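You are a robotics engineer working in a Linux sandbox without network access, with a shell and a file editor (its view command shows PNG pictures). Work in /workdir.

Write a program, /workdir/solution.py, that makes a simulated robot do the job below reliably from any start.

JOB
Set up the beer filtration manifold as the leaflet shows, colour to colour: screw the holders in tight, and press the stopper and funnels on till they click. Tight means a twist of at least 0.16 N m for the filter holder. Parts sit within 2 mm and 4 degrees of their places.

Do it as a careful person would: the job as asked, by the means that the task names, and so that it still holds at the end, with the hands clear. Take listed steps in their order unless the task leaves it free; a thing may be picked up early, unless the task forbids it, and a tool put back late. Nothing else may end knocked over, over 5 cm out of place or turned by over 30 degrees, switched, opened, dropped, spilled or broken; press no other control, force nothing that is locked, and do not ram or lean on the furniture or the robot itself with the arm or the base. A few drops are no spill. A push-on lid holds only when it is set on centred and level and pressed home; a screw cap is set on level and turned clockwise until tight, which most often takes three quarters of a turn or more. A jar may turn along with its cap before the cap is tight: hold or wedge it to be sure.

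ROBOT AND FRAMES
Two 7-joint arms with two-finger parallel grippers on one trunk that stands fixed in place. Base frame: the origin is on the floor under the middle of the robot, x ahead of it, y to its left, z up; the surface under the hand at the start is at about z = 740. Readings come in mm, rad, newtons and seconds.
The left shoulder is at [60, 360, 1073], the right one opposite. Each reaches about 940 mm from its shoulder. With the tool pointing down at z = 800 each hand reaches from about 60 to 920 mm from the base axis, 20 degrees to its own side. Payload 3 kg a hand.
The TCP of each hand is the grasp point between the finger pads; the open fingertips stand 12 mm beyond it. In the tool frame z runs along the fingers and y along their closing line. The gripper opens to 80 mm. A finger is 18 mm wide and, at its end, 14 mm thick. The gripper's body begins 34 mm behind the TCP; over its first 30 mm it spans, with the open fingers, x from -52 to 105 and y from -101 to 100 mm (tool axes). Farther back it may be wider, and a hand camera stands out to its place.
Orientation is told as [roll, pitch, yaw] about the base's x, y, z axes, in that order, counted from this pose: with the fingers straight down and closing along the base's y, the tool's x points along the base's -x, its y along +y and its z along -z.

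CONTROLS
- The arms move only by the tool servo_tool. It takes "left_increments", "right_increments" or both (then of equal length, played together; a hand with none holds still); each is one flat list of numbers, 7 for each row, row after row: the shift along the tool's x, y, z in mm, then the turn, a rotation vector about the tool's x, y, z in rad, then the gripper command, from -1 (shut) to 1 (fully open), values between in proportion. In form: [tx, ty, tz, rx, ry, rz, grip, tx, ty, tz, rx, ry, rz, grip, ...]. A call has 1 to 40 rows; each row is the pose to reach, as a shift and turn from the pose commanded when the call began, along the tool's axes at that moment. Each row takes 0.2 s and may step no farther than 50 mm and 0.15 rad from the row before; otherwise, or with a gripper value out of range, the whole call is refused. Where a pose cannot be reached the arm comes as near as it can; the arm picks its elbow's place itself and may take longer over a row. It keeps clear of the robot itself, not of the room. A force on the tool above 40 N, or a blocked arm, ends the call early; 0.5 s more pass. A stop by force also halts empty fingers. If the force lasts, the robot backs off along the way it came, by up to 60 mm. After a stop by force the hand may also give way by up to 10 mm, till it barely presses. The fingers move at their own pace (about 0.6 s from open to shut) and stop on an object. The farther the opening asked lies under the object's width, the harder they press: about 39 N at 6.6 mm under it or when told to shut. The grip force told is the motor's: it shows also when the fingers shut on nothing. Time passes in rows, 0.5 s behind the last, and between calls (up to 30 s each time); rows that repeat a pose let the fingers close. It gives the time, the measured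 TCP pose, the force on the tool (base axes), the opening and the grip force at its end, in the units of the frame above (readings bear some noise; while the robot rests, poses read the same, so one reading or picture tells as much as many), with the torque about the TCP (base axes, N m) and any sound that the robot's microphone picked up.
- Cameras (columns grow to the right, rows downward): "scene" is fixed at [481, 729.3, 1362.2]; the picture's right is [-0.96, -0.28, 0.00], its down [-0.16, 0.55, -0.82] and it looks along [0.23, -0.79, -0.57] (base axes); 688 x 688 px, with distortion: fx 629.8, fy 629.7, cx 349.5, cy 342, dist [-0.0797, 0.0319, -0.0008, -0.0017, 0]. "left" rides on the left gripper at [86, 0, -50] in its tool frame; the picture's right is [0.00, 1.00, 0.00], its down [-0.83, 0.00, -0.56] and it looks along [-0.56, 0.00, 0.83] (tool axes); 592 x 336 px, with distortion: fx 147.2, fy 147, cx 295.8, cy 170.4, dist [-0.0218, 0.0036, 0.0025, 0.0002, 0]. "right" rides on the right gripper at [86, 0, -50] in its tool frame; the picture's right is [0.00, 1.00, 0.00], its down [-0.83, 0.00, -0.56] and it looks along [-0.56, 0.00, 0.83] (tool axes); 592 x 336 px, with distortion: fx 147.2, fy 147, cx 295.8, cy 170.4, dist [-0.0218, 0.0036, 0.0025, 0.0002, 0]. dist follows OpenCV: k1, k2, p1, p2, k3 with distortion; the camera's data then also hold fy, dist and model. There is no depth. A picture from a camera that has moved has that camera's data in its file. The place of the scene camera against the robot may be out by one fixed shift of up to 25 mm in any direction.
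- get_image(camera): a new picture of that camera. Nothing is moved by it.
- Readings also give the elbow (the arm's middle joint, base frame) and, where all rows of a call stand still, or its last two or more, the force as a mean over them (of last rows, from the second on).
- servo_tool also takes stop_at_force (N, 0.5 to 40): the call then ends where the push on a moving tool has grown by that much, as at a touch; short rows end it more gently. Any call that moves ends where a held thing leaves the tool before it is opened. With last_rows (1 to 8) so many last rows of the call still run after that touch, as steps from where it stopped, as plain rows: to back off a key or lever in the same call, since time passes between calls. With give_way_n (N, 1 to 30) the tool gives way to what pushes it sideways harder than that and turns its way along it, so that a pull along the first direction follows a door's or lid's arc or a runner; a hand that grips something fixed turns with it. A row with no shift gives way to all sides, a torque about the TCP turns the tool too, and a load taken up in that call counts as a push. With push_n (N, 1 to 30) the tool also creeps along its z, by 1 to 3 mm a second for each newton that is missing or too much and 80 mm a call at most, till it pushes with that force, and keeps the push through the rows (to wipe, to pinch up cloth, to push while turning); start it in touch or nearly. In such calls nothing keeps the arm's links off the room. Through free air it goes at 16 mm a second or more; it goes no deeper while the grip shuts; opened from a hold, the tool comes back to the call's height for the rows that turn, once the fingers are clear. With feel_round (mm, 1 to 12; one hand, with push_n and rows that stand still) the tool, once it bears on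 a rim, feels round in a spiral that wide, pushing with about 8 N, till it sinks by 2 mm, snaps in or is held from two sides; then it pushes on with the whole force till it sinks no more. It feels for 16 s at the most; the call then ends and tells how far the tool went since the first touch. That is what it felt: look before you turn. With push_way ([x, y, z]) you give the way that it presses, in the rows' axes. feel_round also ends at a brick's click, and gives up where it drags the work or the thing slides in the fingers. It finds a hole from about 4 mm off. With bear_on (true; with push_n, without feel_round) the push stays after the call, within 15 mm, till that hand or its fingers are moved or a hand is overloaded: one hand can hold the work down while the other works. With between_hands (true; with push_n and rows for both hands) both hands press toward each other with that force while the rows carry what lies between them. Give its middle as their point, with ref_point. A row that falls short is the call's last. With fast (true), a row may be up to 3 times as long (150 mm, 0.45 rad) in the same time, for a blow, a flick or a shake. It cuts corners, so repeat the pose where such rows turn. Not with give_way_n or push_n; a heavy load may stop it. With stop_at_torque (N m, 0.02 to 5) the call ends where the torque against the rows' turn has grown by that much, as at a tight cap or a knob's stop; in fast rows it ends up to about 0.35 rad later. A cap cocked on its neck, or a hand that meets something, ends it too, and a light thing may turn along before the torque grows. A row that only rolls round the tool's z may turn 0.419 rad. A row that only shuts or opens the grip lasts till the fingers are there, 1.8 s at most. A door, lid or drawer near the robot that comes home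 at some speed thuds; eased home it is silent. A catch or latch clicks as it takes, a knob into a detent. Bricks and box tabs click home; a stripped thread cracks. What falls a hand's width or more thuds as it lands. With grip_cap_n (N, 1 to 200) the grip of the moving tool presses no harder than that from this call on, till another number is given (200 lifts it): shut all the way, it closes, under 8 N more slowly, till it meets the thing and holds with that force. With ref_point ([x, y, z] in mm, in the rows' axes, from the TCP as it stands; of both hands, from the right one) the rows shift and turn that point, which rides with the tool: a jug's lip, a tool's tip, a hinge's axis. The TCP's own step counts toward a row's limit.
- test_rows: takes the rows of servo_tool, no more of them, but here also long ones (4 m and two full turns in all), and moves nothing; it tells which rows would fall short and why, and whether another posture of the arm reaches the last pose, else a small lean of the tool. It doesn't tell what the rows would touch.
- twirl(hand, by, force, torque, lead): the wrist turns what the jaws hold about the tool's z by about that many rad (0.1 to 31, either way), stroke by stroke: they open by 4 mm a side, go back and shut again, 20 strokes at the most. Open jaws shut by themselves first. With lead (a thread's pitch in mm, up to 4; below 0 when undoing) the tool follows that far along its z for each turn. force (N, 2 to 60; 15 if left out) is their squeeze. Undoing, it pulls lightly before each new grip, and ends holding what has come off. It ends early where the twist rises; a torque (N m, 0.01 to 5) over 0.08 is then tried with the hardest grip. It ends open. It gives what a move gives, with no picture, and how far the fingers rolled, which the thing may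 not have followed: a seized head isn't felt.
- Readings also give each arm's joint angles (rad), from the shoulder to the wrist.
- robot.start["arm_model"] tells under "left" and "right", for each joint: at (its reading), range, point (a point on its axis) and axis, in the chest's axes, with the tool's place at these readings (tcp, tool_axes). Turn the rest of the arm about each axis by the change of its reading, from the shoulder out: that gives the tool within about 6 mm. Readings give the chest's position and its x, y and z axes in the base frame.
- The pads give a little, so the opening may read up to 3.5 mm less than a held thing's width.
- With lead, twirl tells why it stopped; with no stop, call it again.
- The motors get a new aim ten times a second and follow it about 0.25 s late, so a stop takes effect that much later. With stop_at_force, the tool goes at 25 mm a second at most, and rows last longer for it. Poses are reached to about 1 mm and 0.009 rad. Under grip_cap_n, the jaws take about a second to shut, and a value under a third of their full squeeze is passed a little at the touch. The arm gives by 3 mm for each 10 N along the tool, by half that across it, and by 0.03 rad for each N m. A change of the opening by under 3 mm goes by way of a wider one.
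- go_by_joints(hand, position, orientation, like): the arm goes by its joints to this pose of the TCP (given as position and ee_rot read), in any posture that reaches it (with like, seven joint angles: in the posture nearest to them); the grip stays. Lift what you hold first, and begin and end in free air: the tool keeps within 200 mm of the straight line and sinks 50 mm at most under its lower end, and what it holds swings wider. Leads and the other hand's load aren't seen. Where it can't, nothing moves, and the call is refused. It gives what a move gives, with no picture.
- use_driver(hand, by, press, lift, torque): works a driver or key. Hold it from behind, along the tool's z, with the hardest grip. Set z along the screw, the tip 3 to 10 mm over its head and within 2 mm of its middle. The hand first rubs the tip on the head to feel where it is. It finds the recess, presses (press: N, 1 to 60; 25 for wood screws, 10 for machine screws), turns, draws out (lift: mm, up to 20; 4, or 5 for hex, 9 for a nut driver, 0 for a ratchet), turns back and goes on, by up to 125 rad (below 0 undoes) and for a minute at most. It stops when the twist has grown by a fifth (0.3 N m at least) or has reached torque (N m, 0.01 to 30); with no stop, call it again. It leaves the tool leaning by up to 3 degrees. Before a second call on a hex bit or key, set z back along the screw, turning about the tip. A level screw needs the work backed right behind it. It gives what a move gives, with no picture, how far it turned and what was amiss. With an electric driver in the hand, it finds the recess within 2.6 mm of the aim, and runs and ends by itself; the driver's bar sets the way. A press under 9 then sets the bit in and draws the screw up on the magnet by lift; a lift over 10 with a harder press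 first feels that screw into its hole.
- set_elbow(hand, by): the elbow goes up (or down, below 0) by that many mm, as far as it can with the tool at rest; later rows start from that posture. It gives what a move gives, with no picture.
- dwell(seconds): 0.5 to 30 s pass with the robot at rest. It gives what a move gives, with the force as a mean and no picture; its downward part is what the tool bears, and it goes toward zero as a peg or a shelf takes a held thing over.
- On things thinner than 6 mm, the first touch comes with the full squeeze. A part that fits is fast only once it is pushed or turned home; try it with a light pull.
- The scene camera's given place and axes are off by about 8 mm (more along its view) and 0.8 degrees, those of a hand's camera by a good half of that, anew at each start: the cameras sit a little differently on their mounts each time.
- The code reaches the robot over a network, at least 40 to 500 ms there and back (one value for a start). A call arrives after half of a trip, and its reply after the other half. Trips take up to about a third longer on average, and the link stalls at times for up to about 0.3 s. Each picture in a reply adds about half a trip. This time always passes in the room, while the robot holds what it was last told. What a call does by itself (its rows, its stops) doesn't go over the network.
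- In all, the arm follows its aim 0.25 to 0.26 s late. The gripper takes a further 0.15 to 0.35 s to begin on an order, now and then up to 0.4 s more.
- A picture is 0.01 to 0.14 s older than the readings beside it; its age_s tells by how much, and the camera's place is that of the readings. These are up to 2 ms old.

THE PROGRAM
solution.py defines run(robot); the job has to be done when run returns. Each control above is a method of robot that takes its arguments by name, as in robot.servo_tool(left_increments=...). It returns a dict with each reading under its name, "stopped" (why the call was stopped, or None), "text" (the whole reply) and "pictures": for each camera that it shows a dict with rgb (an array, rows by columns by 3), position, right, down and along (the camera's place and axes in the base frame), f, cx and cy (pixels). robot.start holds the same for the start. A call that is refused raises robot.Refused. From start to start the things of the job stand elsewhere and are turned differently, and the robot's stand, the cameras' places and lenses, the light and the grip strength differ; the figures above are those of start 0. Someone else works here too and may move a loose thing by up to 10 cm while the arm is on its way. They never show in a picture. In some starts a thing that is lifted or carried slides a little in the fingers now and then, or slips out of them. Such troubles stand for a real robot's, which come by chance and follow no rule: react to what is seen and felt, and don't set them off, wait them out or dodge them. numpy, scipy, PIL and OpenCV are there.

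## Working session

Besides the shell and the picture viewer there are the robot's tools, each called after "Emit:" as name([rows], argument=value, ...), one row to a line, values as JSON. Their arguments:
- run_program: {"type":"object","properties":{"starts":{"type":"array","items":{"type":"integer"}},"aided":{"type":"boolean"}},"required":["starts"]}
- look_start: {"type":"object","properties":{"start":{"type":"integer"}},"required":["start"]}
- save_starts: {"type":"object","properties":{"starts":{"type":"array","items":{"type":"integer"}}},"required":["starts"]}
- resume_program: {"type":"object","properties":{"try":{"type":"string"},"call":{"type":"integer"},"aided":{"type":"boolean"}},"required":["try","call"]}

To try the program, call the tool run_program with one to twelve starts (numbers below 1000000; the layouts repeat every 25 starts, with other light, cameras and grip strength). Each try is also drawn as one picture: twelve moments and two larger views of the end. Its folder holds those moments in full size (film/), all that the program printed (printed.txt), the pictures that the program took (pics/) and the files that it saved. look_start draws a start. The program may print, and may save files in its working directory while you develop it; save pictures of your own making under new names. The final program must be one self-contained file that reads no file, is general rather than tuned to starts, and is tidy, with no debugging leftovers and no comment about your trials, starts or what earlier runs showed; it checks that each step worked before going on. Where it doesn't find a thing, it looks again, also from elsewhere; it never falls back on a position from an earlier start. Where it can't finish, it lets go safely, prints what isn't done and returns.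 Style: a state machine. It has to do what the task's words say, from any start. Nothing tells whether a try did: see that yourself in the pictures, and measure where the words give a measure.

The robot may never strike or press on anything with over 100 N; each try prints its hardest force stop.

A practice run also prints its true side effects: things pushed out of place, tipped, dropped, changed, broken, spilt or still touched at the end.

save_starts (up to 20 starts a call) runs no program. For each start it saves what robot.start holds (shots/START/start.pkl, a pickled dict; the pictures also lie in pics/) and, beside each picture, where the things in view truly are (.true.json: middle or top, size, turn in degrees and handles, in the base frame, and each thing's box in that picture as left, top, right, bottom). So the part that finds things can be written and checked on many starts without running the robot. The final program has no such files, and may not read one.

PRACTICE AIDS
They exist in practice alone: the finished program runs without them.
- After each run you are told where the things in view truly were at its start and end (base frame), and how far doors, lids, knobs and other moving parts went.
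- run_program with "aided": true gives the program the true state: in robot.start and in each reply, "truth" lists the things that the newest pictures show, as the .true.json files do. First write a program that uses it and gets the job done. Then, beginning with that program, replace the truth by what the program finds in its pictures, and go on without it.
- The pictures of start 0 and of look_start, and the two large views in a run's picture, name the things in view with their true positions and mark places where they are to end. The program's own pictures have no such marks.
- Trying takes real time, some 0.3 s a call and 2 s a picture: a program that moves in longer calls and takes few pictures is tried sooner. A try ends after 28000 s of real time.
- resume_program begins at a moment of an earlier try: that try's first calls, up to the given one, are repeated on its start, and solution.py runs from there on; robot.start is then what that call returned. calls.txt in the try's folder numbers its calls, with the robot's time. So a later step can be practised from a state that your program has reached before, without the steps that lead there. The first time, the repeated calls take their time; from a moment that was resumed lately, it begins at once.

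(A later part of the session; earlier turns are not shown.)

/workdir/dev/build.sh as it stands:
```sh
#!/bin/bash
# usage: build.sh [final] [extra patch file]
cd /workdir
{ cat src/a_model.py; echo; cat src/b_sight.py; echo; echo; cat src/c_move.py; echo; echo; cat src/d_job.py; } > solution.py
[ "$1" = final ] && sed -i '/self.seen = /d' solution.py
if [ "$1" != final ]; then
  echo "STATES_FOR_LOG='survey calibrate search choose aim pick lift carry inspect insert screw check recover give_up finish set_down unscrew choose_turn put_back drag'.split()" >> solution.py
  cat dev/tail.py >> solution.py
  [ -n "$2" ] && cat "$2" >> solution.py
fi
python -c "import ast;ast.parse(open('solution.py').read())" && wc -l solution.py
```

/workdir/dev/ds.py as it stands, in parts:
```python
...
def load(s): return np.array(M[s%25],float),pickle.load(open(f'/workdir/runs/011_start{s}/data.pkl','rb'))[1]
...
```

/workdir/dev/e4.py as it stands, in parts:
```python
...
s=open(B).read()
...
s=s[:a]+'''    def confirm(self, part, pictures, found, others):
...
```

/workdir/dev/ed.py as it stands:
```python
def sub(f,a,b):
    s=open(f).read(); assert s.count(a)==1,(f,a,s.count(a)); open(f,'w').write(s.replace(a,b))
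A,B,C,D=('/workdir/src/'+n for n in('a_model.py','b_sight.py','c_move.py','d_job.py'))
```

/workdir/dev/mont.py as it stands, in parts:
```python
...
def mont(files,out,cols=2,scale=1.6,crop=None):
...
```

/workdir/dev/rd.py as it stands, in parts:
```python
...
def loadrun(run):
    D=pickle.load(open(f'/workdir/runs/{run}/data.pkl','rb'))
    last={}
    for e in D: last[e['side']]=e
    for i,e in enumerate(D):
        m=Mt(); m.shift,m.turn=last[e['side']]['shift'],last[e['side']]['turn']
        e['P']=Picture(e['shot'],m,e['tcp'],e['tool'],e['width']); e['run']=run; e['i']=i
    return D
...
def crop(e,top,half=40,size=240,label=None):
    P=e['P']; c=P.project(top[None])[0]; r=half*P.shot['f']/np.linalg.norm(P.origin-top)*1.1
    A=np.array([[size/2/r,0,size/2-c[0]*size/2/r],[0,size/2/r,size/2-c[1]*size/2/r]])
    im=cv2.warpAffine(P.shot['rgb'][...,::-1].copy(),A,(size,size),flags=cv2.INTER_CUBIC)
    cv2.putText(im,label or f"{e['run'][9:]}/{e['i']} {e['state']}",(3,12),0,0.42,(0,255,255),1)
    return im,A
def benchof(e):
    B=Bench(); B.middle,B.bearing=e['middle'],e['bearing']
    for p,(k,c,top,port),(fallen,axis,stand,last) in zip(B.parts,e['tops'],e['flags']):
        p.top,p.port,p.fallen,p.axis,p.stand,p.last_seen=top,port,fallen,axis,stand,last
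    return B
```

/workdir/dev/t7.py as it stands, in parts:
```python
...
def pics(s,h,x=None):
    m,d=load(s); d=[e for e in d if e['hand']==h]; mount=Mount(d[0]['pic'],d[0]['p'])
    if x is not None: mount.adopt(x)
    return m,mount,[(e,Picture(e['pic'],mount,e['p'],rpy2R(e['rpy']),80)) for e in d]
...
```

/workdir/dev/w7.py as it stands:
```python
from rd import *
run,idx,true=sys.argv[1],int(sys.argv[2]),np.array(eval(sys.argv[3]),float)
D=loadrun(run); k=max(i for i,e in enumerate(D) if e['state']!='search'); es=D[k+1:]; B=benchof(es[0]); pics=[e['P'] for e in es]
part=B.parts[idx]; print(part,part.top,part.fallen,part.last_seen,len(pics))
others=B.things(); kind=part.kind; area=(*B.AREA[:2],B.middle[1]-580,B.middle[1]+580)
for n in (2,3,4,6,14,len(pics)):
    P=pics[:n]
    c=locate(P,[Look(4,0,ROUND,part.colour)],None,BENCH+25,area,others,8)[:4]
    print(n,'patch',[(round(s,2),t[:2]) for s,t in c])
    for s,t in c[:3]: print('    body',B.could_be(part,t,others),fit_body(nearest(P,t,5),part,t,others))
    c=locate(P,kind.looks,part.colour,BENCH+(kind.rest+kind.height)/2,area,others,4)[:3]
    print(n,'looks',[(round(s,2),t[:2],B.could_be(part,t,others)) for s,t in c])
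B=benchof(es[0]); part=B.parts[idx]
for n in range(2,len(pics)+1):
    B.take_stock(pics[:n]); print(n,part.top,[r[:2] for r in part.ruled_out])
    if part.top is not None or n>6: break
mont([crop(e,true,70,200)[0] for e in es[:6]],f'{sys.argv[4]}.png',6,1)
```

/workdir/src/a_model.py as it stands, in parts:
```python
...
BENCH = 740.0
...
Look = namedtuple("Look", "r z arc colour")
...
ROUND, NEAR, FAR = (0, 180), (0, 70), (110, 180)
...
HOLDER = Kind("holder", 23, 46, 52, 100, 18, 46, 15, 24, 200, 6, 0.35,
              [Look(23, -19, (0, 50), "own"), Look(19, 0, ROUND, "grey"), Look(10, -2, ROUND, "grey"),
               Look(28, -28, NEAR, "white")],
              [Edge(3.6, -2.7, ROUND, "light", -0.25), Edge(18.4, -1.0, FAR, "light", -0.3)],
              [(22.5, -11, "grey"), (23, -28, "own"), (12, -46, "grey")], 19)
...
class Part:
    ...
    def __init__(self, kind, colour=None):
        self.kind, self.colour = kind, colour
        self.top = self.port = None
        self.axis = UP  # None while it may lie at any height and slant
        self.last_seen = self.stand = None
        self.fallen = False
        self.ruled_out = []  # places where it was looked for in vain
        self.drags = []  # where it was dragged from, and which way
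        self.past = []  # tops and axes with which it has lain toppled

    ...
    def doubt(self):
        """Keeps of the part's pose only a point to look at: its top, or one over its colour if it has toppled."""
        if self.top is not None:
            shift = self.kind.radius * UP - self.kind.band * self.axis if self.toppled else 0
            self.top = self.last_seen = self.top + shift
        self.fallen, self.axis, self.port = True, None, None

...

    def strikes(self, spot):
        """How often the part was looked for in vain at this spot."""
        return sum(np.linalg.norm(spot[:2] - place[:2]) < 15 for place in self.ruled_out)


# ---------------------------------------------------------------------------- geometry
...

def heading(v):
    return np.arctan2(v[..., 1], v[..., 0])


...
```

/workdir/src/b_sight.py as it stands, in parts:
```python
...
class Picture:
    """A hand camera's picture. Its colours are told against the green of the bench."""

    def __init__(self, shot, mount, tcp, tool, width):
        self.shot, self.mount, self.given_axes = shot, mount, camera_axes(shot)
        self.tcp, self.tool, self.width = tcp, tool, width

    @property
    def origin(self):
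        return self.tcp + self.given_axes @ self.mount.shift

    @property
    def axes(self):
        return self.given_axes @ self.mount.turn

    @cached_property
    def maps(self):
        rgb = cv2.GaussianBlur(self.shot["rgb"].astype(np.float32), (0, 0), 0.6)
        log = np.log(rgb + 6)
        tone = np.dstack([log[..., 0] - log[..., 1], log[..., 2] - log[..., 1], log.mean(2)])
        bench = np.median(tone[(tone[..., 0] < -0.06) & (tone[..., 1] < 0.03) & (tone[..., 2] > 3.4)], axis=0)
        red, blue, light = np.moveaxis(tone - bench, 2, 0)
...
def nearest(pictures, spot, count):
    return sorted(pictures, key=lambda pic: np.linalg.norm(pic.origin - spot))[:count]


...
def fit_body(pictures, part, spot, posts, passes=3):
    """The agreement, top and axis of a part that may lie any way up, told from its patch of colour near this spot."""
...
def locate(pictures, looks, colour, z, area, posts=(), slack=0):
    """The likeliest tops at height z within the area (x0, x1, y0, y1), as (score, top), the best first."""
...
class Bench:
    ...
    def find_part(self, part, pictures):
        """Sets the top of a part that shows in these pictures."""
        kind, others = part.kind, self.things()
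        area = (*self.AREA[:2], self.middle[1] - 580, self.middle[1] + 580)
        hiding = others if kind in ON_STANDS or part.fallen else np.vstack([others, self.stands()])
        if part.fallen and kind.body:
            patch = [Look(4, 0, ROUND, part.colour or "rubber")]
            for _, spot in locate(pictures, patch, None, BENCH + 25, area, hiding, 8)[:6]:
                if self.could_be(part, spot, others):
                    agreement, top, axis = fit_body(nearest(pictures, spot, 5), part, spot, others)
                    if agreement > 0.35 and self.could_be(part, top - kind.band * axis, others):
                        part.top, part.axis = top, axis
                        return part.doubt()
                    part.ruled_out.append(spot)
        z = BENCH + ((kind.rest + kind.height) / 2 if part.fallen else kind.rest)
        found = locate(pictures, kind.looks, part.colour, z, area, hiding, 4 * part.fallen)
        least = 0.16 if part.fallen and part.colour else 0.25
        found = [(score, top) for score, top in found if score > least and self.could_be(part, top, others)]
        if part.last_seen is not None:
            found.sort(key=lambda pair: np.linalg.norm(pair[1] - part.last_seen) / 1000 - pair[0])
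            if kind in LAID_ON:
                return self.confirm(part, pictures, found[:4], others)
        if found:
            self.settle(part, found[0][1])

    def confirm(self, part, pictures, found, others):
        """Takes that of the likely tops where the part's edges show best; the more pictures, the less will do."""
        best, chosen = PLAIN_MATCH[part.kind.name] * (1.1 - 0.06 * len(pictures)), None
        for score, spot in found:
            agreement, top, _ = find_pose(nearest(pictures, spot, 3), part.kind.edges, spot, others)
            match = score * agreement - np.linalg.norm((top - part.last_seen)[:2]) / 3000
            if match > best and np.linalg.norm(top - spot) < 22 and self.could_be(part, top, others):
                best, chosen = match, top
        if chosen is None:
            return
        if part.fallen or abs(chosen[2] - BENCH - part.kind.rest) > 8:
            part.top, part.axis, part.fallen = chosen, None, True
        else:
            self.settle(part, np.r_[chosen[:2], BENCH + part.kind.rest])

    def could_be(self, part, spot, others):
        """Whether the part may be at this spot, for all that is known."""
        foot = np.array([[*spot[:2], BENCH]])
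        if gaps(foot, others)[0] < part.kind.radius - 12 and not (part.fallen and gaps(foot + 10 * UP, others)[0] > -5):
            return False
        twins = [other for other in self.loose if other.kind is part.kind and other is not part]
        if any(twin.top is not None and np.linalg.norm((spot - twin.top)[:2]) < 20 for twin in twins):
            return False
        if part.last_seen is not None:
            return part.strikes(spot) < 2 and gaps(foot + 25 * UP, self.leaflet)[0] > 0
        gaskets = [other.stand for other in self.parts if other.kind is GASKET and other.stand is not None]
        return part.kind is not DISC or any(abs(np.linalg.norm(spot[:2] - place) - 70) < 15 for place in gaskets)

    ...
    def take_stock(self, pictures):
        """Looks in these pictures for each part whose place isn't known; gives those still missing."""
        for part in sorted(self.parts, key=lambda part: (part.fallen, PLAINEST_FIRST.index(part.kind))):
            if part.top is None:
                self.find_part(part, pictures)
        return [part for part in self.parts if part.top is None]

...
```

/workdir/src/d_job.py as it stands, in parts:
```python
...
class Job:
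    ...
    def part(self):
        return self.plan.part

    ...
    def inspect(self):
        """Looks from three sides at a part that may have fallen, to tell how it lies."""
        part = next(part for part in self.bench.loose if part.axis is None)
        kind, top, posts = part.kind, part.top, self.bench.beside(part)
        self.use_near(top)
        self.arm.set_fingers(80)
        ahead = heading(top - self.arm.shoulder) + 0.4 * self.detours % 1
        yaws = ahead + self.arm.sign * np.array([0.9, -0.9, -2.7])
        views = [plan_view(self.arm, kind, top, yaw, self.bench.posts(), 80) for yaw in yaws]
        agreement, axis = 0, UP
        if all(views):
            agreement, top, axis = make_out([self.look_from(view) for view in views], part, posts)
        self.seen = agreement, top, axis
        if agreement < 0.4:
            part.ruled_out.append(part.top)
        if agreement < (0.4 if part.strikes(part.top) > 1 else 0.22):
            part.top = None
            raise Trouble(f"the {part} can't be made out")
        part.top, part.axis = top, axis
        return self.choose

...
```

```bash
cd /workdir; cp -r src dev/src_v7; ls runs | tail -60 | tr '\n' ' '; du -sh runs; df -h . | tail -1; cat > dev/w8.py <<'EOF'
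from rd import *
import time,os
def series(run):
    D=loadrun(run); out=[]; cur=[]
    for e in D:
        if e['state']=='search': cur.append(e)
        else:
            if len(cur)>1: out.append(cur)
            cur=[]
    if len(cur)>1: out.append(cur)
    return [s for s in out if s[0]['i']>0]
if __name__=='__main__':
  for pat in sys.argv[1:]:
    for f in sorted(glob.glob(f'/workdir/runs/{pat}*/data.pkl')):
        run=f.split('/')[-2]
        try: S=series(run)
        except Exception as x: print(run,'ERR',x); continue
        for k,es in enumerate(S):
            B=benchof(es[0]); miss=[(i,str(p),p.fallen) for i,p in enumerate(B.parts) if p.top is None]
            print(run,k,es[0]['i'],len(es),miss)
EOF
cd dev; OMP_NUM_THREADS=1 python w8.py 03
```

```text
027_start13 027_start23 027_start7 027_start8 028_start5 029_start5 030_start13 030_start23 030_start7 030_start8 031_start14 031_start17 031_start23 031_start24 031_start3 031_start6 032_start0 032_start18 032_start19 032_start20 032_start22 032_start7 033_start200 033_start202 033_start204 033_start205 033_start208 033_start213 033_start216 033_start218 033_start221 033_start224 034_start18 034_start19 034_start20 034_start7 035_start16 035_start18 035_start2 035_start9 036_start301 036_start303 036_start306 036_start307 037_start14 037_start2 037_start5 037_start9 038_start1 038_start10 038_start14 038_start15 038_start19 038_start7 039_start1 039_start14 039_start15 039_start19 039_start22 039_start7 2.3G	runs
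/dev/vda        252G  3.8G   78G   5% /
034_start18 0 1 2 [(8, 'red funnel', True)]
034_start18 1 6 2 [(8, 'red funnel', True)]
034_start18 2 11 2 [(8, 'red funnel', True)]
034_start18 3 16 2 [(8, 'red funnel', True)]
034_start18 4 21 2 [(8, 'red funnel', True)]
034_start18 5 30 2 [(8, 'red funnel', True), (9, 'lid', False)]
034_start18 6 35 2 [(8, 'red funnel', True), (9, 'lid', False)]
034_start19 0 24 2 [(8, 'red funnel', True), (9, 'lid', False)]
034_start19 1 29 2 [(8, 'red funnel', True)]
034_start19 2 34 2 [(8, 'red funnel', True)]
034_start20 0 5 2 [(8, 'red funnel', True)]
034_start20 1 10 2 [(8, 'red funnel', True)]
034_start20 2 15 2 [(8, 'red funnel', True)]
034_start20 3 20 2 [(8, 'red funnel', True)]
034_start20 4 25 2 [(8, 'red funnel', True)]
034_start20 5 30 2 [(8, 'red funnel', True)]
034_start20 6 35 2 [(8, 'red funnel', True)]
034_start20 7 40 2 [(8, 'red funnel', True)]
034_start7 0 19 2 [(8, 'red funnel', True)]
034_start7 1 24 2 [(8, 'red funnel', True)]
034_start7 2 29 2 [(8, 'red funnel', True)]
034_start7 3 34 2 [(8, 'red funnel', True)]
035_start16 0 12 5 [(9, 'lid', True)]
035_start16 1 20 2 [(8, 'red funnel', True)]
035_start16 2 25 2 [(8, 'red funnel', True)]
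035_start16 3 30 2 [(8, 'red funnel', True)]
035_start18 0 24 2 [(8, 'red funnel', True)]
035_start18 1 29 2 [(8, 'red funnel', True)]
035_start18 2 34 2 [(8, 'red funnel', True)]
035_start2 0 1 5 [(9, 'lid', True)]
035_start2 1 9 5 [(9, 'lid', True)]
035_start2 2 17 5 [(9, 'lid', True)]
035_start2 3 25 10 [(9, 'lid', True)]
035_start2 4 38 4 [(9, 'lid', True)]
035_start9 0 4 2 [(8, 'red funnel', True), (9, 'lid', False)]
035_start9 1 9 2 [(8, 'red funnel', True)]
035_start9 2 14 2 [(8, 'red funnel', True)]
035_start9 3 19 2 [(8, 'red funnel', True)]
035_start9 4 24 2 [(8, 'red funnel', True)]
035_start9 5 29 2 [(8, 'red funnel', True)]
035_start9 6 34 2 [(8, 'red funnel', True)]
037_start14 0 22 2 [(1, 'red holder', True)]
037_start14 1 28 12 [(1, 'red holder', True)]
037_start2 0 24 2 [(8, 'red funnel', True)]
037_start2 1 29 2 [(8, 'red funnel', True)]
037_start2 2 34 2 [(8, 'red funnel', True)]
037_start5 0 16 2 [(8, 'red funnel', True)]
037_start5 1 21 2 [(8, 'red funnel', True)]
037_start5 2 26 2 [(8, 'red funnel', True)]
037_start9 0 9 2 [(8, 'red funnel', True), (9, 'lid', False)]
037_start9 1 14 2 [(8, 'red funnel', True)]
037_start9 2 19 2 [(8, 'red funnel', True)]
037_start9 3 24 2 [(8, 'red funnel', True)]
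037_start9 4 29 2 [(8, 'red funnel', True)]
037_start9 5 34 2 [(8, 'red funnel', True)]
038_start1 0 2 10 [(0, 'blue holder', True), (2, 'stopper', False), (7, 'blue funnel', False), (10, 'lid', False)]
038_start10 0 3 2 [(8, 'red funnel', True), (9, 'lid', False)]
038_start10 1 8 2 [(8, 'red funnel', True)]
038_start10 2 13 2 [(8, 'red funnel', True)]
038_start10 3 20 2 [(9, 'lid', True)]
038_start10 4 25 2 [(8, 'red funnel', True)]
038_start10 5 30 2 [(8, 'red funnel', True)]
038_start14 0 12 2 [(1, 'red holder', True), (8, 'red funnel', False)]
038_start15 0 3 2 [(1, 'red holder', True)]
038_start15 1 20 2 [(1, 'red holder', True), (8, 'red funnel', False), (10, 'lid', False)]
038_start7 0 20 12 [(0, 'blue holder', True)]
039_start1 0 5 3 [(2, 'stopper', True), (3, 'disc', False), (5, 'gasket', False)]
039_start1 1 23 22 [(7, 'blue funnel', True)]
039_start14 0 4 6 [(0, 'blue holder', True), (2, 'stopper', False), (8, 'red funnel', False)]
039_start14 1 23 22 [(1, 'red holder', True)]
039_start15 0 20 22 [(0, 'blue holder', True)]
039_start19 0 7 2 [(2, 'stopper', True), (8, 'red funnel', False)]
039_start19 1 24 2 [(7, 'blue funnel', True), (9, 'lid', False)]
039_start19 2 32 2 [(8, 'red funnel', False)]
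039_start19 3 36 4 [(8, 'red funnel', True), (9, 'lid', False), (10, 'lid', False)]
039_start22 0 3 2 [(2, 'stopper', True), (9, 'lid', False)]
039_start22 1 20 2 [(7, 'blue funnel', True)]
039_start22 2 33 3 [(8, 'red funnel', True), (9, 'lid', False)]
039_start7 0 5 3 [(2, 'stopper', True), (8, 'red funnel', False), (9, 'lid', False)]
039_start7 1 23 22 [(7, 'blue funnel', True)]
```

```bash
cd /workdir/dev; cat > e1.py <<'EOF'
from ed import *
sub(A,'''        self.ruled_out = []  # places where it was looked for in vain
''','''        self.ruled_out = []  # places where it was looked for in vain
        self.false_patches = []  # places where a patch of its colour didn't have its shape
''')
sub(A,'''    def strikes(self, spot):
        """How often the part was looked for in vain at this spot."""
        return sum(np.linalg.norm(spot[:2] - place[:2]) < 15 for place in self.ruled_out)

''','''''')
sub(A,'''def heading(v):''','''def strikes(spot, places):
    """How many of the places are at this spot."""
    return sum(np.linalg.norm(spot[:2] - place[:2]) < 15 for place in places)


def heading(v):''')
sub(B,'''        if part.fallen and kind.body:
            patch = [Look(4, 0, ROUND, part.colour or "rubber")]
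            for _, spot in locate(pictures, patch, None, BENCH + 25, area, hiding, 8)[:6]:
                if self.could_be(part, spot, others):
                    agreement, top, axis = fit_body(nearest(pictures, spot, 5), part, spot, others)
                    if agreement > 0.35 and self.could_be(part, top - kind.band * axis, others):
                        part.top, part.axis = top, axis
                        return part.doubt()
                    part.ruled_out.append(spot)
        z =''','''        if part.fallen and kind.body and self.find_toppled(part, pictures, area, others):
            return
        z =''')
sub(B,'''    def confirm(self''','''    def find_toppled(self, part, pictures, area, others):
        """Looks for a patch of the part's colour that has its shape, lying any way up."""
        patch = [Look(4, 0, ROUND, part.colour or "rubber")]
        for _, spot in locate(pictures, patch, None, BENCH + 25, area, others, 8)[:6]:
            if self.could_be(part, spot, others) and strikes(spot, part.false_patches) < 2:
                agreement, top, axis = fit_body(nearest(pictures, spot, 5), part, spot, others)
                if agreement > 0.35 and self.could_be(part, top - part.kind.band * axis, others):
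                    part.top, part.axis = top, axis
                    part.doubt()
                    return True
                part.false_patches.append(spot)
        return False

    def confirm(self''')
sub(B,'return part.strikes(spot) < 2 and','return strikes(spot, part.ruled_out) < 2 and')
sub(D,'part.strikes(part.top) > 1','strikes(part.top, part.ruled_out) > 1')
EOF
python e1.py; cat > w9.py <<'EOF'
from w8 import *
import time
for spec in sys.argv[1:]:
    run,ks=spec.split(':'); S=series(run)
    for k in ([int(x) for x in ks.split(',')] if ks else range(len(S))):
        es=S[k]; B=benchof(es[0]); pics=[e['P'] for e in es]; miss=[p for p in B.parts if p.top is None]; done={}
        t0=time.process_time()
        for n in range(2,len(pics)+1):
            B.take_stock(pics[:n])
            for p in miss:
                if p.top is not None and id(p) not in done:
                    T=[t for e in es for t in e['truth'] if NM.get(t['name'])==p.kind.name]
                    t=min(T,key=lambda t:np.linalg.norm(np.array(t['centre'])[:2]-p.top[:2])) if T else None
                    done[id(p)]=1
                    print(run,k,'n',n,p,'fallen' if p.fallen else '',p.top.round(),t and ('err %.0f tilt %s'%(np.linalg.norm(np.array(t['centre'])[:2]-p.top[:2]),t['tilt'])),'cpu %.0f'%(time.process_time()-t0),flush=True)
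            if len(done)==len(miss): break
        for p in miss:
            if p.top is None: print(run,k,'NOT FOUND',p,len(pics),'cpu %.0f'%(time.process_time()-t0),flush=True)
EOF
(OMP_NUM_THREADS=1 python w9.py 039_start1: 039_start7: 039_start19: 039_start22: 038_start14: 038_start15: > o1.txt 2>&1 &
OMP_NUM_THREADS=1 python w9.py 039_start14: 038_start7: 038_start1: 037_start14:  039_start15: > o2.txt 2>&1; wait); cat o1.txt o2.txt
```

```text
039_start1 0 n 2 stopper fallen [422. -68. 775.] err 1 tilt 0 cpu 4
039_start1 0 n 2 disc  [ 451. -182.  760.] err 3 tilt 0 cpu 4
039_start1 0 n 3 gasket  [ 382. -188.  758.] err 1 tilt 0 cpu 6
039_start1 1 n 3 blue funnel fallen [400. 144. 818.] err 1 tilt 0 cpu 42
039_start7 0 n 2 stopper fallen [543. -32. 771.] err 1 tilt 0 cpu 4
039_start7 0 n 2 lid  [508.  -9. 765.] err 1 tilt 0 cpu 4
039_start7 0 n 3 red funnel  [672. -22. 818.] err 4 tilt 0 cpu 4
039_start7 1 n 3 blue funnel fallen [440. 286. 818.] err 2 tilt 0 cpu 44
039_start19 0 n 2 stopper fallen [534. 341. 774.] err 1 tilt 0 cpu 2
039_start19 0 n 2 red funnel  [412. 290. 818.] err 2 tilt 0 cpu 2
039_start19 1 n 2 blue funnel fallen [464.  65. 821.] err 9 tilt 0 cpu 9
039_start19 1 n 2 lid  [677.  51. 765.] err 1 tilt 0 cpu 9
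039_start19 2 n 2 red funnel  [404. 218. 818.] err 1 tilt 0 cpu 0
039_start19 3 n 2 lid  [679.  51. 765.] err 3 tilt 0 cpu 15
039_start19 3 n 2 lid  [423.   4. 765.] err 1 tilt 0 cpu 15
039_start19 3 n 3 red funnel fallen [536.  78. 818.] err 7 tilt 0 cpu 31
039_start22 0 n 2 stopper fallen [654. 132. 771.] err 2 tilt 0 cpu 4
039_start22 0 n 2 lid  [631.   3. 765.] err 1 tilt 0 cpu 4
039_start22 1 n 2 blue funnel fallen [399. 281. 796.] err 31 tilt 91 cpu 1
039_start22 2 n 2 red funnel fallen [454.  39. 796.] err 31 tilt 91 cpu 3
039_start22 2 n 3 lid  [631.   2. 765.] err 1 tilt 0 cpu 6
038_start14 0 n 2 red holder fallen [486. 142. 787.] err 5 tilt 90 cpu 2
038_start14 0 n 2 red funnel  [544. 258. 818.] err 0 tilt 0 cpu 2
038_start15 0 n 2 red holder fallen [763. 227. 787.] err 4 tilt 59 cpu 2
038_start15 1 n 2 red holder fallen [536. 287. 787.] err 6 tilt 90 cpu 4
038_start15 1 n 2 red funnel  [604. 330. 818.] err 3 tilt 0 cpu 4
038_start15 1 n 2 lid  [523. 104. 765.] err 1 tilt 0 cpu 4
039_start14 0 n 2 stopper  [608. 358. 770.] err 3 tilt 0 cpu 0
039_start14 0 n 2 red funnel  [544. 258. 818.] err 0 tilt 0 cpu 0
039_start14 0 n 6 blue holder fallen [421. 360. 787.] err 6 tilt 89 cpu 2
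039_start14 1 n 2 red holder fallen [ 768. -126.  789.] err 221 tilt 0 cpu 7
038_start7 0 n 5 blue holder fallen [630. 197. 788.] err 3 tilt 10 cpu 8
038_start1 0 n 2 blue holder fallen [422. -43. 787.] err 5 tilt 90 cpu 4
038_start1 0 n 2 stopper  [412. -84. 770.] err 4 tilt 0 cpu 4
038_start1 0 n 2 blue funnel  [396. 148. 818.] err 1 tilt 0 cpu 4
038_start1 0 n 10 lid  [274.  22. 765.] err 1 tilt 0 cpu 31
037_start14 0 n 2 red holder fallen [687. 199. 783.] err 1 tilt 180 cpu 3
037_start14 1 n 6 red holder fallen [ 776. -122.  789.] err 265 tilt 0 cpu 10
039_start15 0 NOT FOUND blue holder 22 cpu 13
```

```bash
cd /workdir/dev; sed -i 's/es=S\[k\]; B=benchof(es\[0\]);/es=S[k]; B=benchof(es[0]); B.find_leaflet([e["P"] for e in loadrun(run)]);/' w9.py; OMP_NUM_THREADS=1 python w9.py 039_start14:1 037_start14:1; grep -n "middle" ../runs/039_start14/log.txt | head -3; python - <<'EOF'
import json,glob
for f in glob.glob('/workdir/shots/14/**/*scene*.true.json',recursive=True):
    T=json.load(open(f)); T=T if isinstance(T,list) else T.get('things',T)
    for t in T: print(t if 'leaf' in str(t.get('name')) else t.get('name'))
EOF
```

```text
039_start14 1 NOT FOUND red holder 22 cpu 45
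037_start14 1 NOT FOUND red holder 12 cpu 1
52:   middle [609.99, -10.02] -0.05 [('blue holder', array([704., 350., 792.])), ('red holder', array([716., 262., 792.])), ('stopper', array([612., 358., 770.])), ('disc', array([ 588. , -230. ,  760.5])), ('disc', array([ 608. , -314. ,  760.5])), ('gasket', array([ 520., -254.,  758.])), ('gasket', array([ 544., -334.,  758.])), ('blue funnel', array([420., 318., 818.])), ('red funnel', array([544., 258., 818.])), ('lid', array([488., -18., 765.])), ('lid', array([ 416., -182.,  765.]))]
102:   middle [609.99, -10.02] -0.05 [('blue holder', array([420.5, 360.5, 787.3])), ('red holder', array([717.7, 261.3, 792. ])), ('stopper', array([608., 358., 770.])), ('disc', array([ 588. , -230. ,  760.5])), ('disc', array([ 608. , -314. ,  760.5])), ('gasket', array([ 520., -254.,  758.])), ('gasket', array([ 544., -334.,  758.])), ('blue funnel', array([420., 318., 818.])), ('red funnel', array([544., 258., 818.])), ('lid', array([488., -18., 765.])), ('lid', array([ 416., -182.,  765.]))]
sintered disc
gasket ring
funnel lid
sintered disc
gasket ring
funnel lid
filter holder
filter funnel
filter holder
filter funnel
rubber stopper
{'name': 'manifold leaflet', 'centre': [839.0, -85.0, 873.0], 'size': [420.0, 193.0, 265.0], 'yaw': -98.0, 'tilt': 0, 'foot_top_z': [740.0, 1005.0], 'box': [460, 189, 703, 481]}
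drying board
socket block
```

```bash
cd /workdir/dev; OMP_NUM_THREADS=1 python w7.py 039_start14 1 "[660,67,763]" c 2>&1 | cut -c1-260; python - <<'EOF'
from w8 import *
es=series('039_start14')[1]
mont([crop(e,np.array([660,67,763.]),70,220)[0] for e in es],'c.png',8,1)
print([ (t['centre'],t['tilt']) for e in es[:3] for t in e['truth'] if 'holder' in t['name']])
EOF
```

```text
red holder None True [660.5  67.2 904.5] 22
2 patch [(np.float64(0.68), array([ 768.  , -110.02]))]
    body True (np.float64(0.21014751963827677), array([777.75, -77.22, 778.29]), array([-0.23,  0.75,  0.62]))
2 looks [(np.float64(0.23), array([ 768.  , -126.02]), np.True_)]
3 patch [(np.float64(0.69), array([ 772.  , -110.02]))]
    body True (np.float64(0.17801883887211167), array([780.83, -79.56, 777.08]), array([-0.21,  0.78,  0.59]))
3 looks [(np.float64(0.24), array([ 768.  , -126.02]), np.True_)]
4 patch [(np.float64(0.57), array([ 768.  , -110.02]))]
    body True (np.float64(0.1590974967461815), array([781.47, -79.36, 778.73]), array([-0.14,  0.77,  0.62]))
4 looks [(np.float64(0.19), array([ 772.  , -126.02]), np.True_)]
6 patch [(np.float64(0.61), array([ 768.  , -110.02])), (np.float64(0.37), array([660.  ,  89.98]))]
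    body True (np.float64(0.16107393950751014), array([781.97, -79.51, 779.86]), array([-0.2 ,  0.71,  0.67]))
    body True (np.float64(0.24730380604620544), array([660.61,  67.27, 786.67]), array([0.  , 0.04, 1.  ]))
6 looks [(np.float64(0.21), array([ 772.  , -126.02]), np.True_)]
14 patch [(np.float64(0.53), array([652.  ,  89.98])), (np.float64(0.43), array([ 772.  , -106.02])), (np.float64(0.19), array([684.  ,  69.98])), (np.float64(0.13), array([652.  ,  41.98]))]
    body True (np.float64(0.2411450004164935), array([660.2 ,  66.41, 786.87]), array([-0.09, -0.  ,  1.  ]))
    body True (np.float64(0.13759183278991904), array([776.15, -74.07, 776.02]), array([-0.08,  0.82,  0.57]))
    body True (np.float64(0.24900450976049313), array([658.36,  68.22, 786.64]), array([-0.05,  0.01,  1.  ]))
14 looks [(np.float64(0.13), array([ 772.  , -126.02]), np.True_)]
22 patch [(np.float64(0.61), array([652.  ,  89.98])), (np.float64(0.34), array([ 768.  , -102.02])), (np.float64(0.28), array([680.  ,  65.98])), (np.float64(0.16), array([652.  ,  41.98]))]
    body True (np.float64(0.2411450004164935), array([660.2 ,  66.41, 786.87]), array([-0.09, -0.  ,  1.  ]))
    body True (np.float64(0.10665630707672574), array([772.87, -71.44, 773.84]), array([-0.16,  0.86,  0.49]))
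    body True (np.float64(0.3599783379475764), array([659.3 ,  68.64, 786.13]), array([-0.,  0.,  1.]))
22 looks []
2 [ 768.   -126.02  789.  ] []
[([610.0, 85.0, 817.0], 0), ([660.0, 67.0, 763.0], 0), ([610.0, 85.0, 817.0], 0), ([660.0, 67.0, 763.0], 0), ([610.0, 85.0, 817.0], 0), ([660.0, 67.0, 763.0], 0)]
```

View /workdir/dev/c.png

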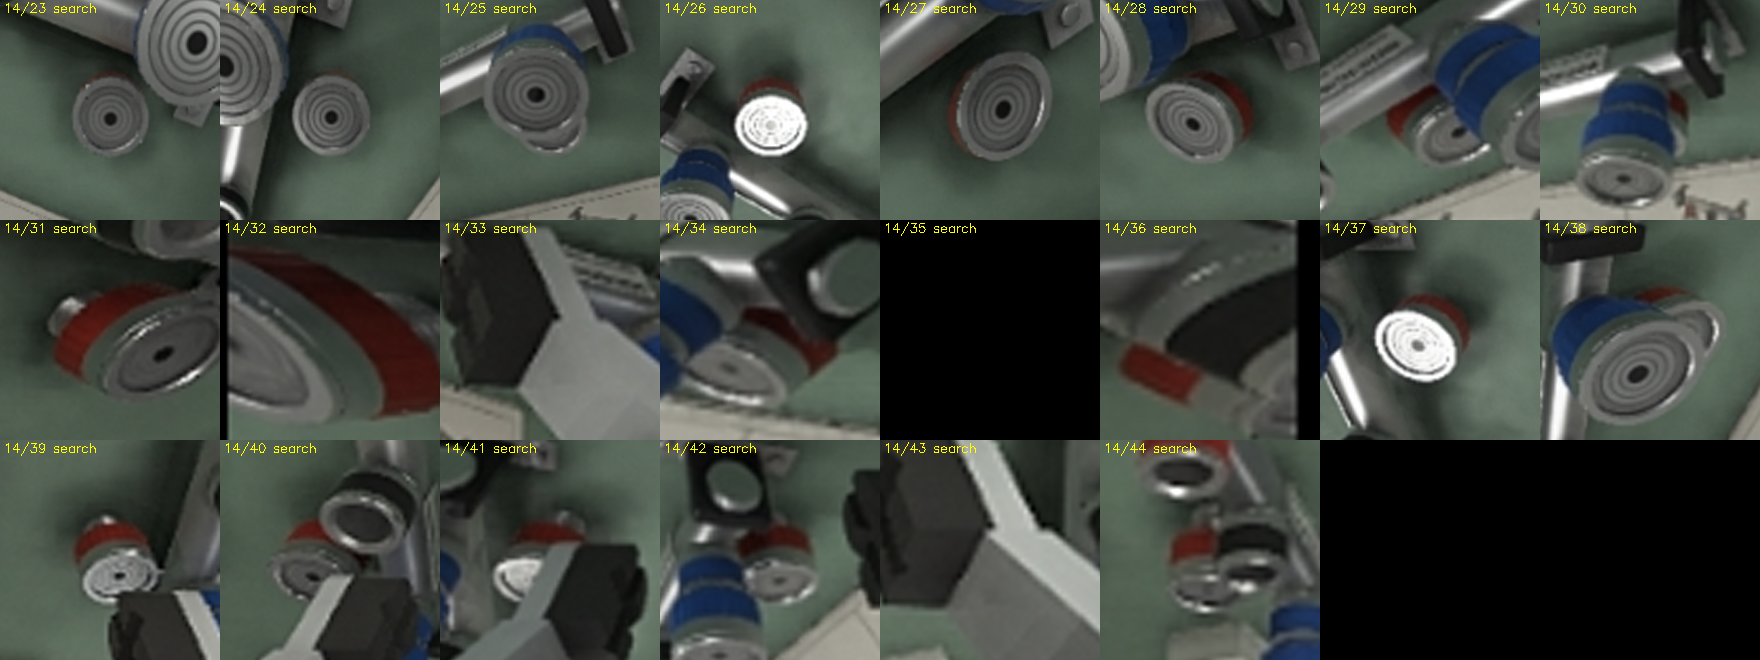

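```bash
cd /workdir/dev; cat > e2.py <<'EOF'
from ed import *
sub(A,'''    @property
    def slant(self):''','''    @property
    def looks(self):
        """A holder that has left its socket has no white block round it."""
        return self.kind.looks[:-1] if self.fallen and self.kind is HOLDER else self.kind.looks

    @property
    def slant(self):''')
sub(B,'''locate(pictures, kind.looks, part.colour, z, area, hiding, 4 * part.fallen)
        least = 0.16 if part.fallen and part.colour else 0.25
        found = [(score, top) for score, top in found if score > least and''','''locate(pictures, part.looks, part.colour, z, area, hiding, 4 * part.fallen)
        found = [(score, top) for score, top in found if score > 0.25 and''')
sub(B,'''                if agreement > 0.35 and self.could_be(part, top - part.kind.band * axis, others):''','''                enough = 0.2 if axis[2] > 0.97 else 0.35  # little of an upright part's colour shows from above
                if agreement > enough and self.could_be(part, top - part.kind.band * axis, others):''')
EOF
python e2.py; (OMP_NUM_THREADS=1 python w9.py 039_start1: 039_start7: 039_start19: 039_start22: 038_start14: 038_start15: > o1.txt 2>&1 &
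OMP_NUM_THREADS=1 python w9.py 039_start14: 038_start7: 038_start1: 037_start14:  039_start15: > o2.txt 2>&1; wait); cat o1.txt o2.txt; grep -n -B12 -A6 "passed its limit" ../runs/039_start1/log.txt | cut -c1-260
```

```text
039_start1 0 n 2 stopper fallen [422. -68. 775.] err 1 tilt 0 cpu 3
039_start1 0 n 2 disc  [ 451. -182.  760.] err 3 tilt 0 cpu 3
039_start1 0 n 3 gasket  [ 382. -188.  758.] err 1 tilt 0 cpu 4
039_start1 1 n 3 blue funnel fallen [400. 144. 818.] err 1 tilt 0 cpu 30
039_start7 0 n 2 stopper fallen [543. -32. 771.] err 1 tilt 0 cpu 3
039_start7 0 n 2 lid  [508.  -9. 765.] err 1 tilt 0 cpu 3
039_start7 0 n 3 red funnel  [672. -22. 818.] err 4 tilt 0 cpu 3
039_start7 1 n 3 blue funnel fallen [440. 286. 818.] err 2 tilt 0 cpu 37
039_start19 0 n 2 stopper fallen [534. 341. 774.] err 1 tilt 0 cpu 2
039_start19 0 n 2 red funnel  [412. 290. 818.] err 2 tilt 0 cpu 2
039_start19 1 n 2 blue funnel fallen [464.  65. 821.] err 9 tilt 0 cpu 4
039_start19 1 n 2 lid  [677.  51. 765.] err 1 tilt 0 cpu 4
039_start19 2 n 2 red funnel  [404. 218. 818.] err 1 tilt 0 cpu 0
039_start19 3 n 2 lid  [679.  51. 765.] err 3 tilt 0 cpu 15
039_start19 3 n 2 lid  [423.   4. 765.] err 1 tilt 0 cpu 15
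039_start19 3 n 4 red funnel fallen [528.  82. 818.] err 2 tilt 0 cpu 27
039_start22 0 n 2 stopper fallen [654. 132. 771.] err 2 tilt 0 cpu 4
039_start22 0 n 2 lid  [631.   3. 765.] err 1 tilt 0 cpu 4
039_start22 1 n 2 blue funnel fallen [399. 281. 796.] err 31 tilt 91 cpu 1
039_start22 2 n 2 red funnel fallen [454.  39. 796.] err 31 tilt 91 cpu 3
039_start22 2 n 3 lid  [631.   2. 765.] err 1 tilt 0 cpu 7
038_start14 0 n 2 red holder fallen [486. 142. 787.] err 5 tilt 90 cpu 2
038_start14 0 n 2 red funnel  [544. 258. 818.] err 0 tilt 0 cpu 2
038_start15 0 n 2 red holder fallen [763. 227. 787.] err 4 tilt 59 cpu 2
038_start15 1 n 2 red holder fallen [536. 287. 787.] err 6 tilt 90 cpu 4
038_start15 1 n 2 red funnel  [604. 330. 818.] err 3 tilt 0 cpu 4
038_start15 1 n 2 lid  [523. 104. 765.] err 1 tilt 0 cpu 4
039_start14 0 n 2 stopper  [608. 358. 770.] err 3 tilt 0 cpu 0
039_start14 0 n 2 red funnel  [544. 258. 818.] err 0 tilt 0 cpu 0
039_start14 0 n 6 blue holder fallen [421. 360. 787.] err 6 tilt 89 cpu 2
039_start14 1 n 5 red holder fallen [664.  66. 789.] err 4 tilt 0 cpu 0
038_start7 0 n 5 blue holder fallen [630. 197. 788.] err 3 tilt 10 cpu 8
038_start1 0 n 2 blue holder fallen [422. -43. 787.] err 5 tilt 90 cpu 4
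038_start1 0 n 2 stopper  [412. -84. 770.] err 4 tilt 0 cpu 4
038_start1 0 n 2 blue funnel  [396. 148. 818.] err 1 tilt 0 cpu 4
038_start1 0 n 10 lid  [274.  22. 765.] err 1 tilt 0 cpu 29
037_start14 0 n 2 red holder fallen [687. 199. 783.] err 1 tilt 180 cpu 3
037_start14 1 NOT FOUND red holder 12 cpu 1
039_start15 0 NOT FOUND blue holder 22 cpu 11
630-      #512 t1166 servo r n11  p[ 381.6 -187.8  885.7] r[0.0, 0.0, 0.316] F[-0.4  0.7 -0.5] w43.7   [0.3, -0.2, 0.2, 2.8, 0.1, 0.5, 0.1]
631-      #513 t1170 servo r n17  p[510.7 -54.6 884.5] r[0.0, 0.0, 0.316] F[-0.6 -0.3 -0.2] w43.3   [0.4, 0.3, 0.2, 2.2, -0.1, 0.6, 0.4]
632-      #514 t1171 servo r n1  p[509.9 -55.8 870.8] r[0.0, 0.0, 0.307] F[ 0.   0.  -0.2] w43.3   
633-[insert] t1171 #514 gasket red right
634-      #515 t1173 servo r n6 {'stop_at_force': 4} p[509.4 -55.4 860.6] r[0.0, 0.0, 0.307] F[-0.5  0.4  0.1] w43.3   
635-      #516 t1177 servo r n19 {'stop_at_force': 5} p[509.8 -55.7 853.1] r[0.0, 0.0, 0.307] F[-0.3  0.3  1.4] w43.3 stopped in row 15 (right hand): FORCE  [0.4, 0.3, 0.2, 2.2, -0.1, 0.6, 0.4]
636-      #517 t1178 servo r n3  p[509.8 -55.7 853.1] r[0.0, 0.0, 0.307] F[-1.   0.4 -0.6] w59.6   
637-      #518 t1181 servo r n7  p[509.6 -55.5 874.2] r[0.0, 0.0, 0.307] F[-0.1  0.1  0.8] w59.6   
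638-[choose] t1181 #518 gasket red right
639-[check] t1181 #518 gasket red right
640-      #519 t1183 servo r n3  p[509.6 -55.5 874.1] r[0.0, 0.0, 0.307] F[1.  1.7 0.8] w38.3   
641-      #520 t1190 servo r n31 {'stop_at_force': 5} p[509.4 -55.5 857.3] r[0.0, 0.0, 0.307] F[-0.1  0.   0.3] w38.3 stopped in row 28 (right hand): FORCE  [0.4, 0.3, 0.2, 2.2, -0.1, 0.6, 0.4]
642:      #521 t1190 servo r n7  p[509.4 -55.8 857.3] r[0.0, 0.0, 0.307] F[0.6 0.  0.4] w38.6 stopped in row 2 (right hand): the force on the tool passed its limit at 40 N (the readings are from after the  
643:   !! Trouble the right arm was stopped: stopped in row 2 (right hand): the force on the tool passed its limit at 40 N (the readings are from after the stop); the commanded pose is now the measured one
644-   pat gasket 0.3 true-d [ 0.  -0.8] top-d 0.0 tilt 0
645-[recover] t1190 #521 gasket red right
646-      #523 t1193 servo r n3  p[509.3 -55.6 857.3] r[0.0, 0.0, 0.307] F[0.3 0.6 1.3] w46.6   
647-      #524 t1195 servo r n6  p[508.8 -54.9 878. ] r[0.0, 0.0, 0.307] F[-1.1  0.1 -0.6] w46.6   
648-[choose] t1195 #524 gasket red right
649-[check] t1195 #524 gasket red right
```

```bash
cd /workdir; awk 'length>120{print FILENAME": "FNR}' src/*.py; grep -n "kind.looks\|\.strikes" src/*.py; dev/build.sh dev dev/p_cur.py; ls runs | tail -2
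```

```text
src/a_model.py:121:        return self.kind.looks[:-1] if self.fallen and self.kind is HOLDER else self.kind.looks
src/b_sight.py:467:            (score,), (weight,) = pic.likeness(part.kind.looks, part.colour, top[None], pic.veil(others))
src/d_job.py:331:        _, (shown,) = pic.likeness(kind.looks, part.colour, part.top[None], pic.veil(others))
1714 solution.py
039_start22
039_start7
```

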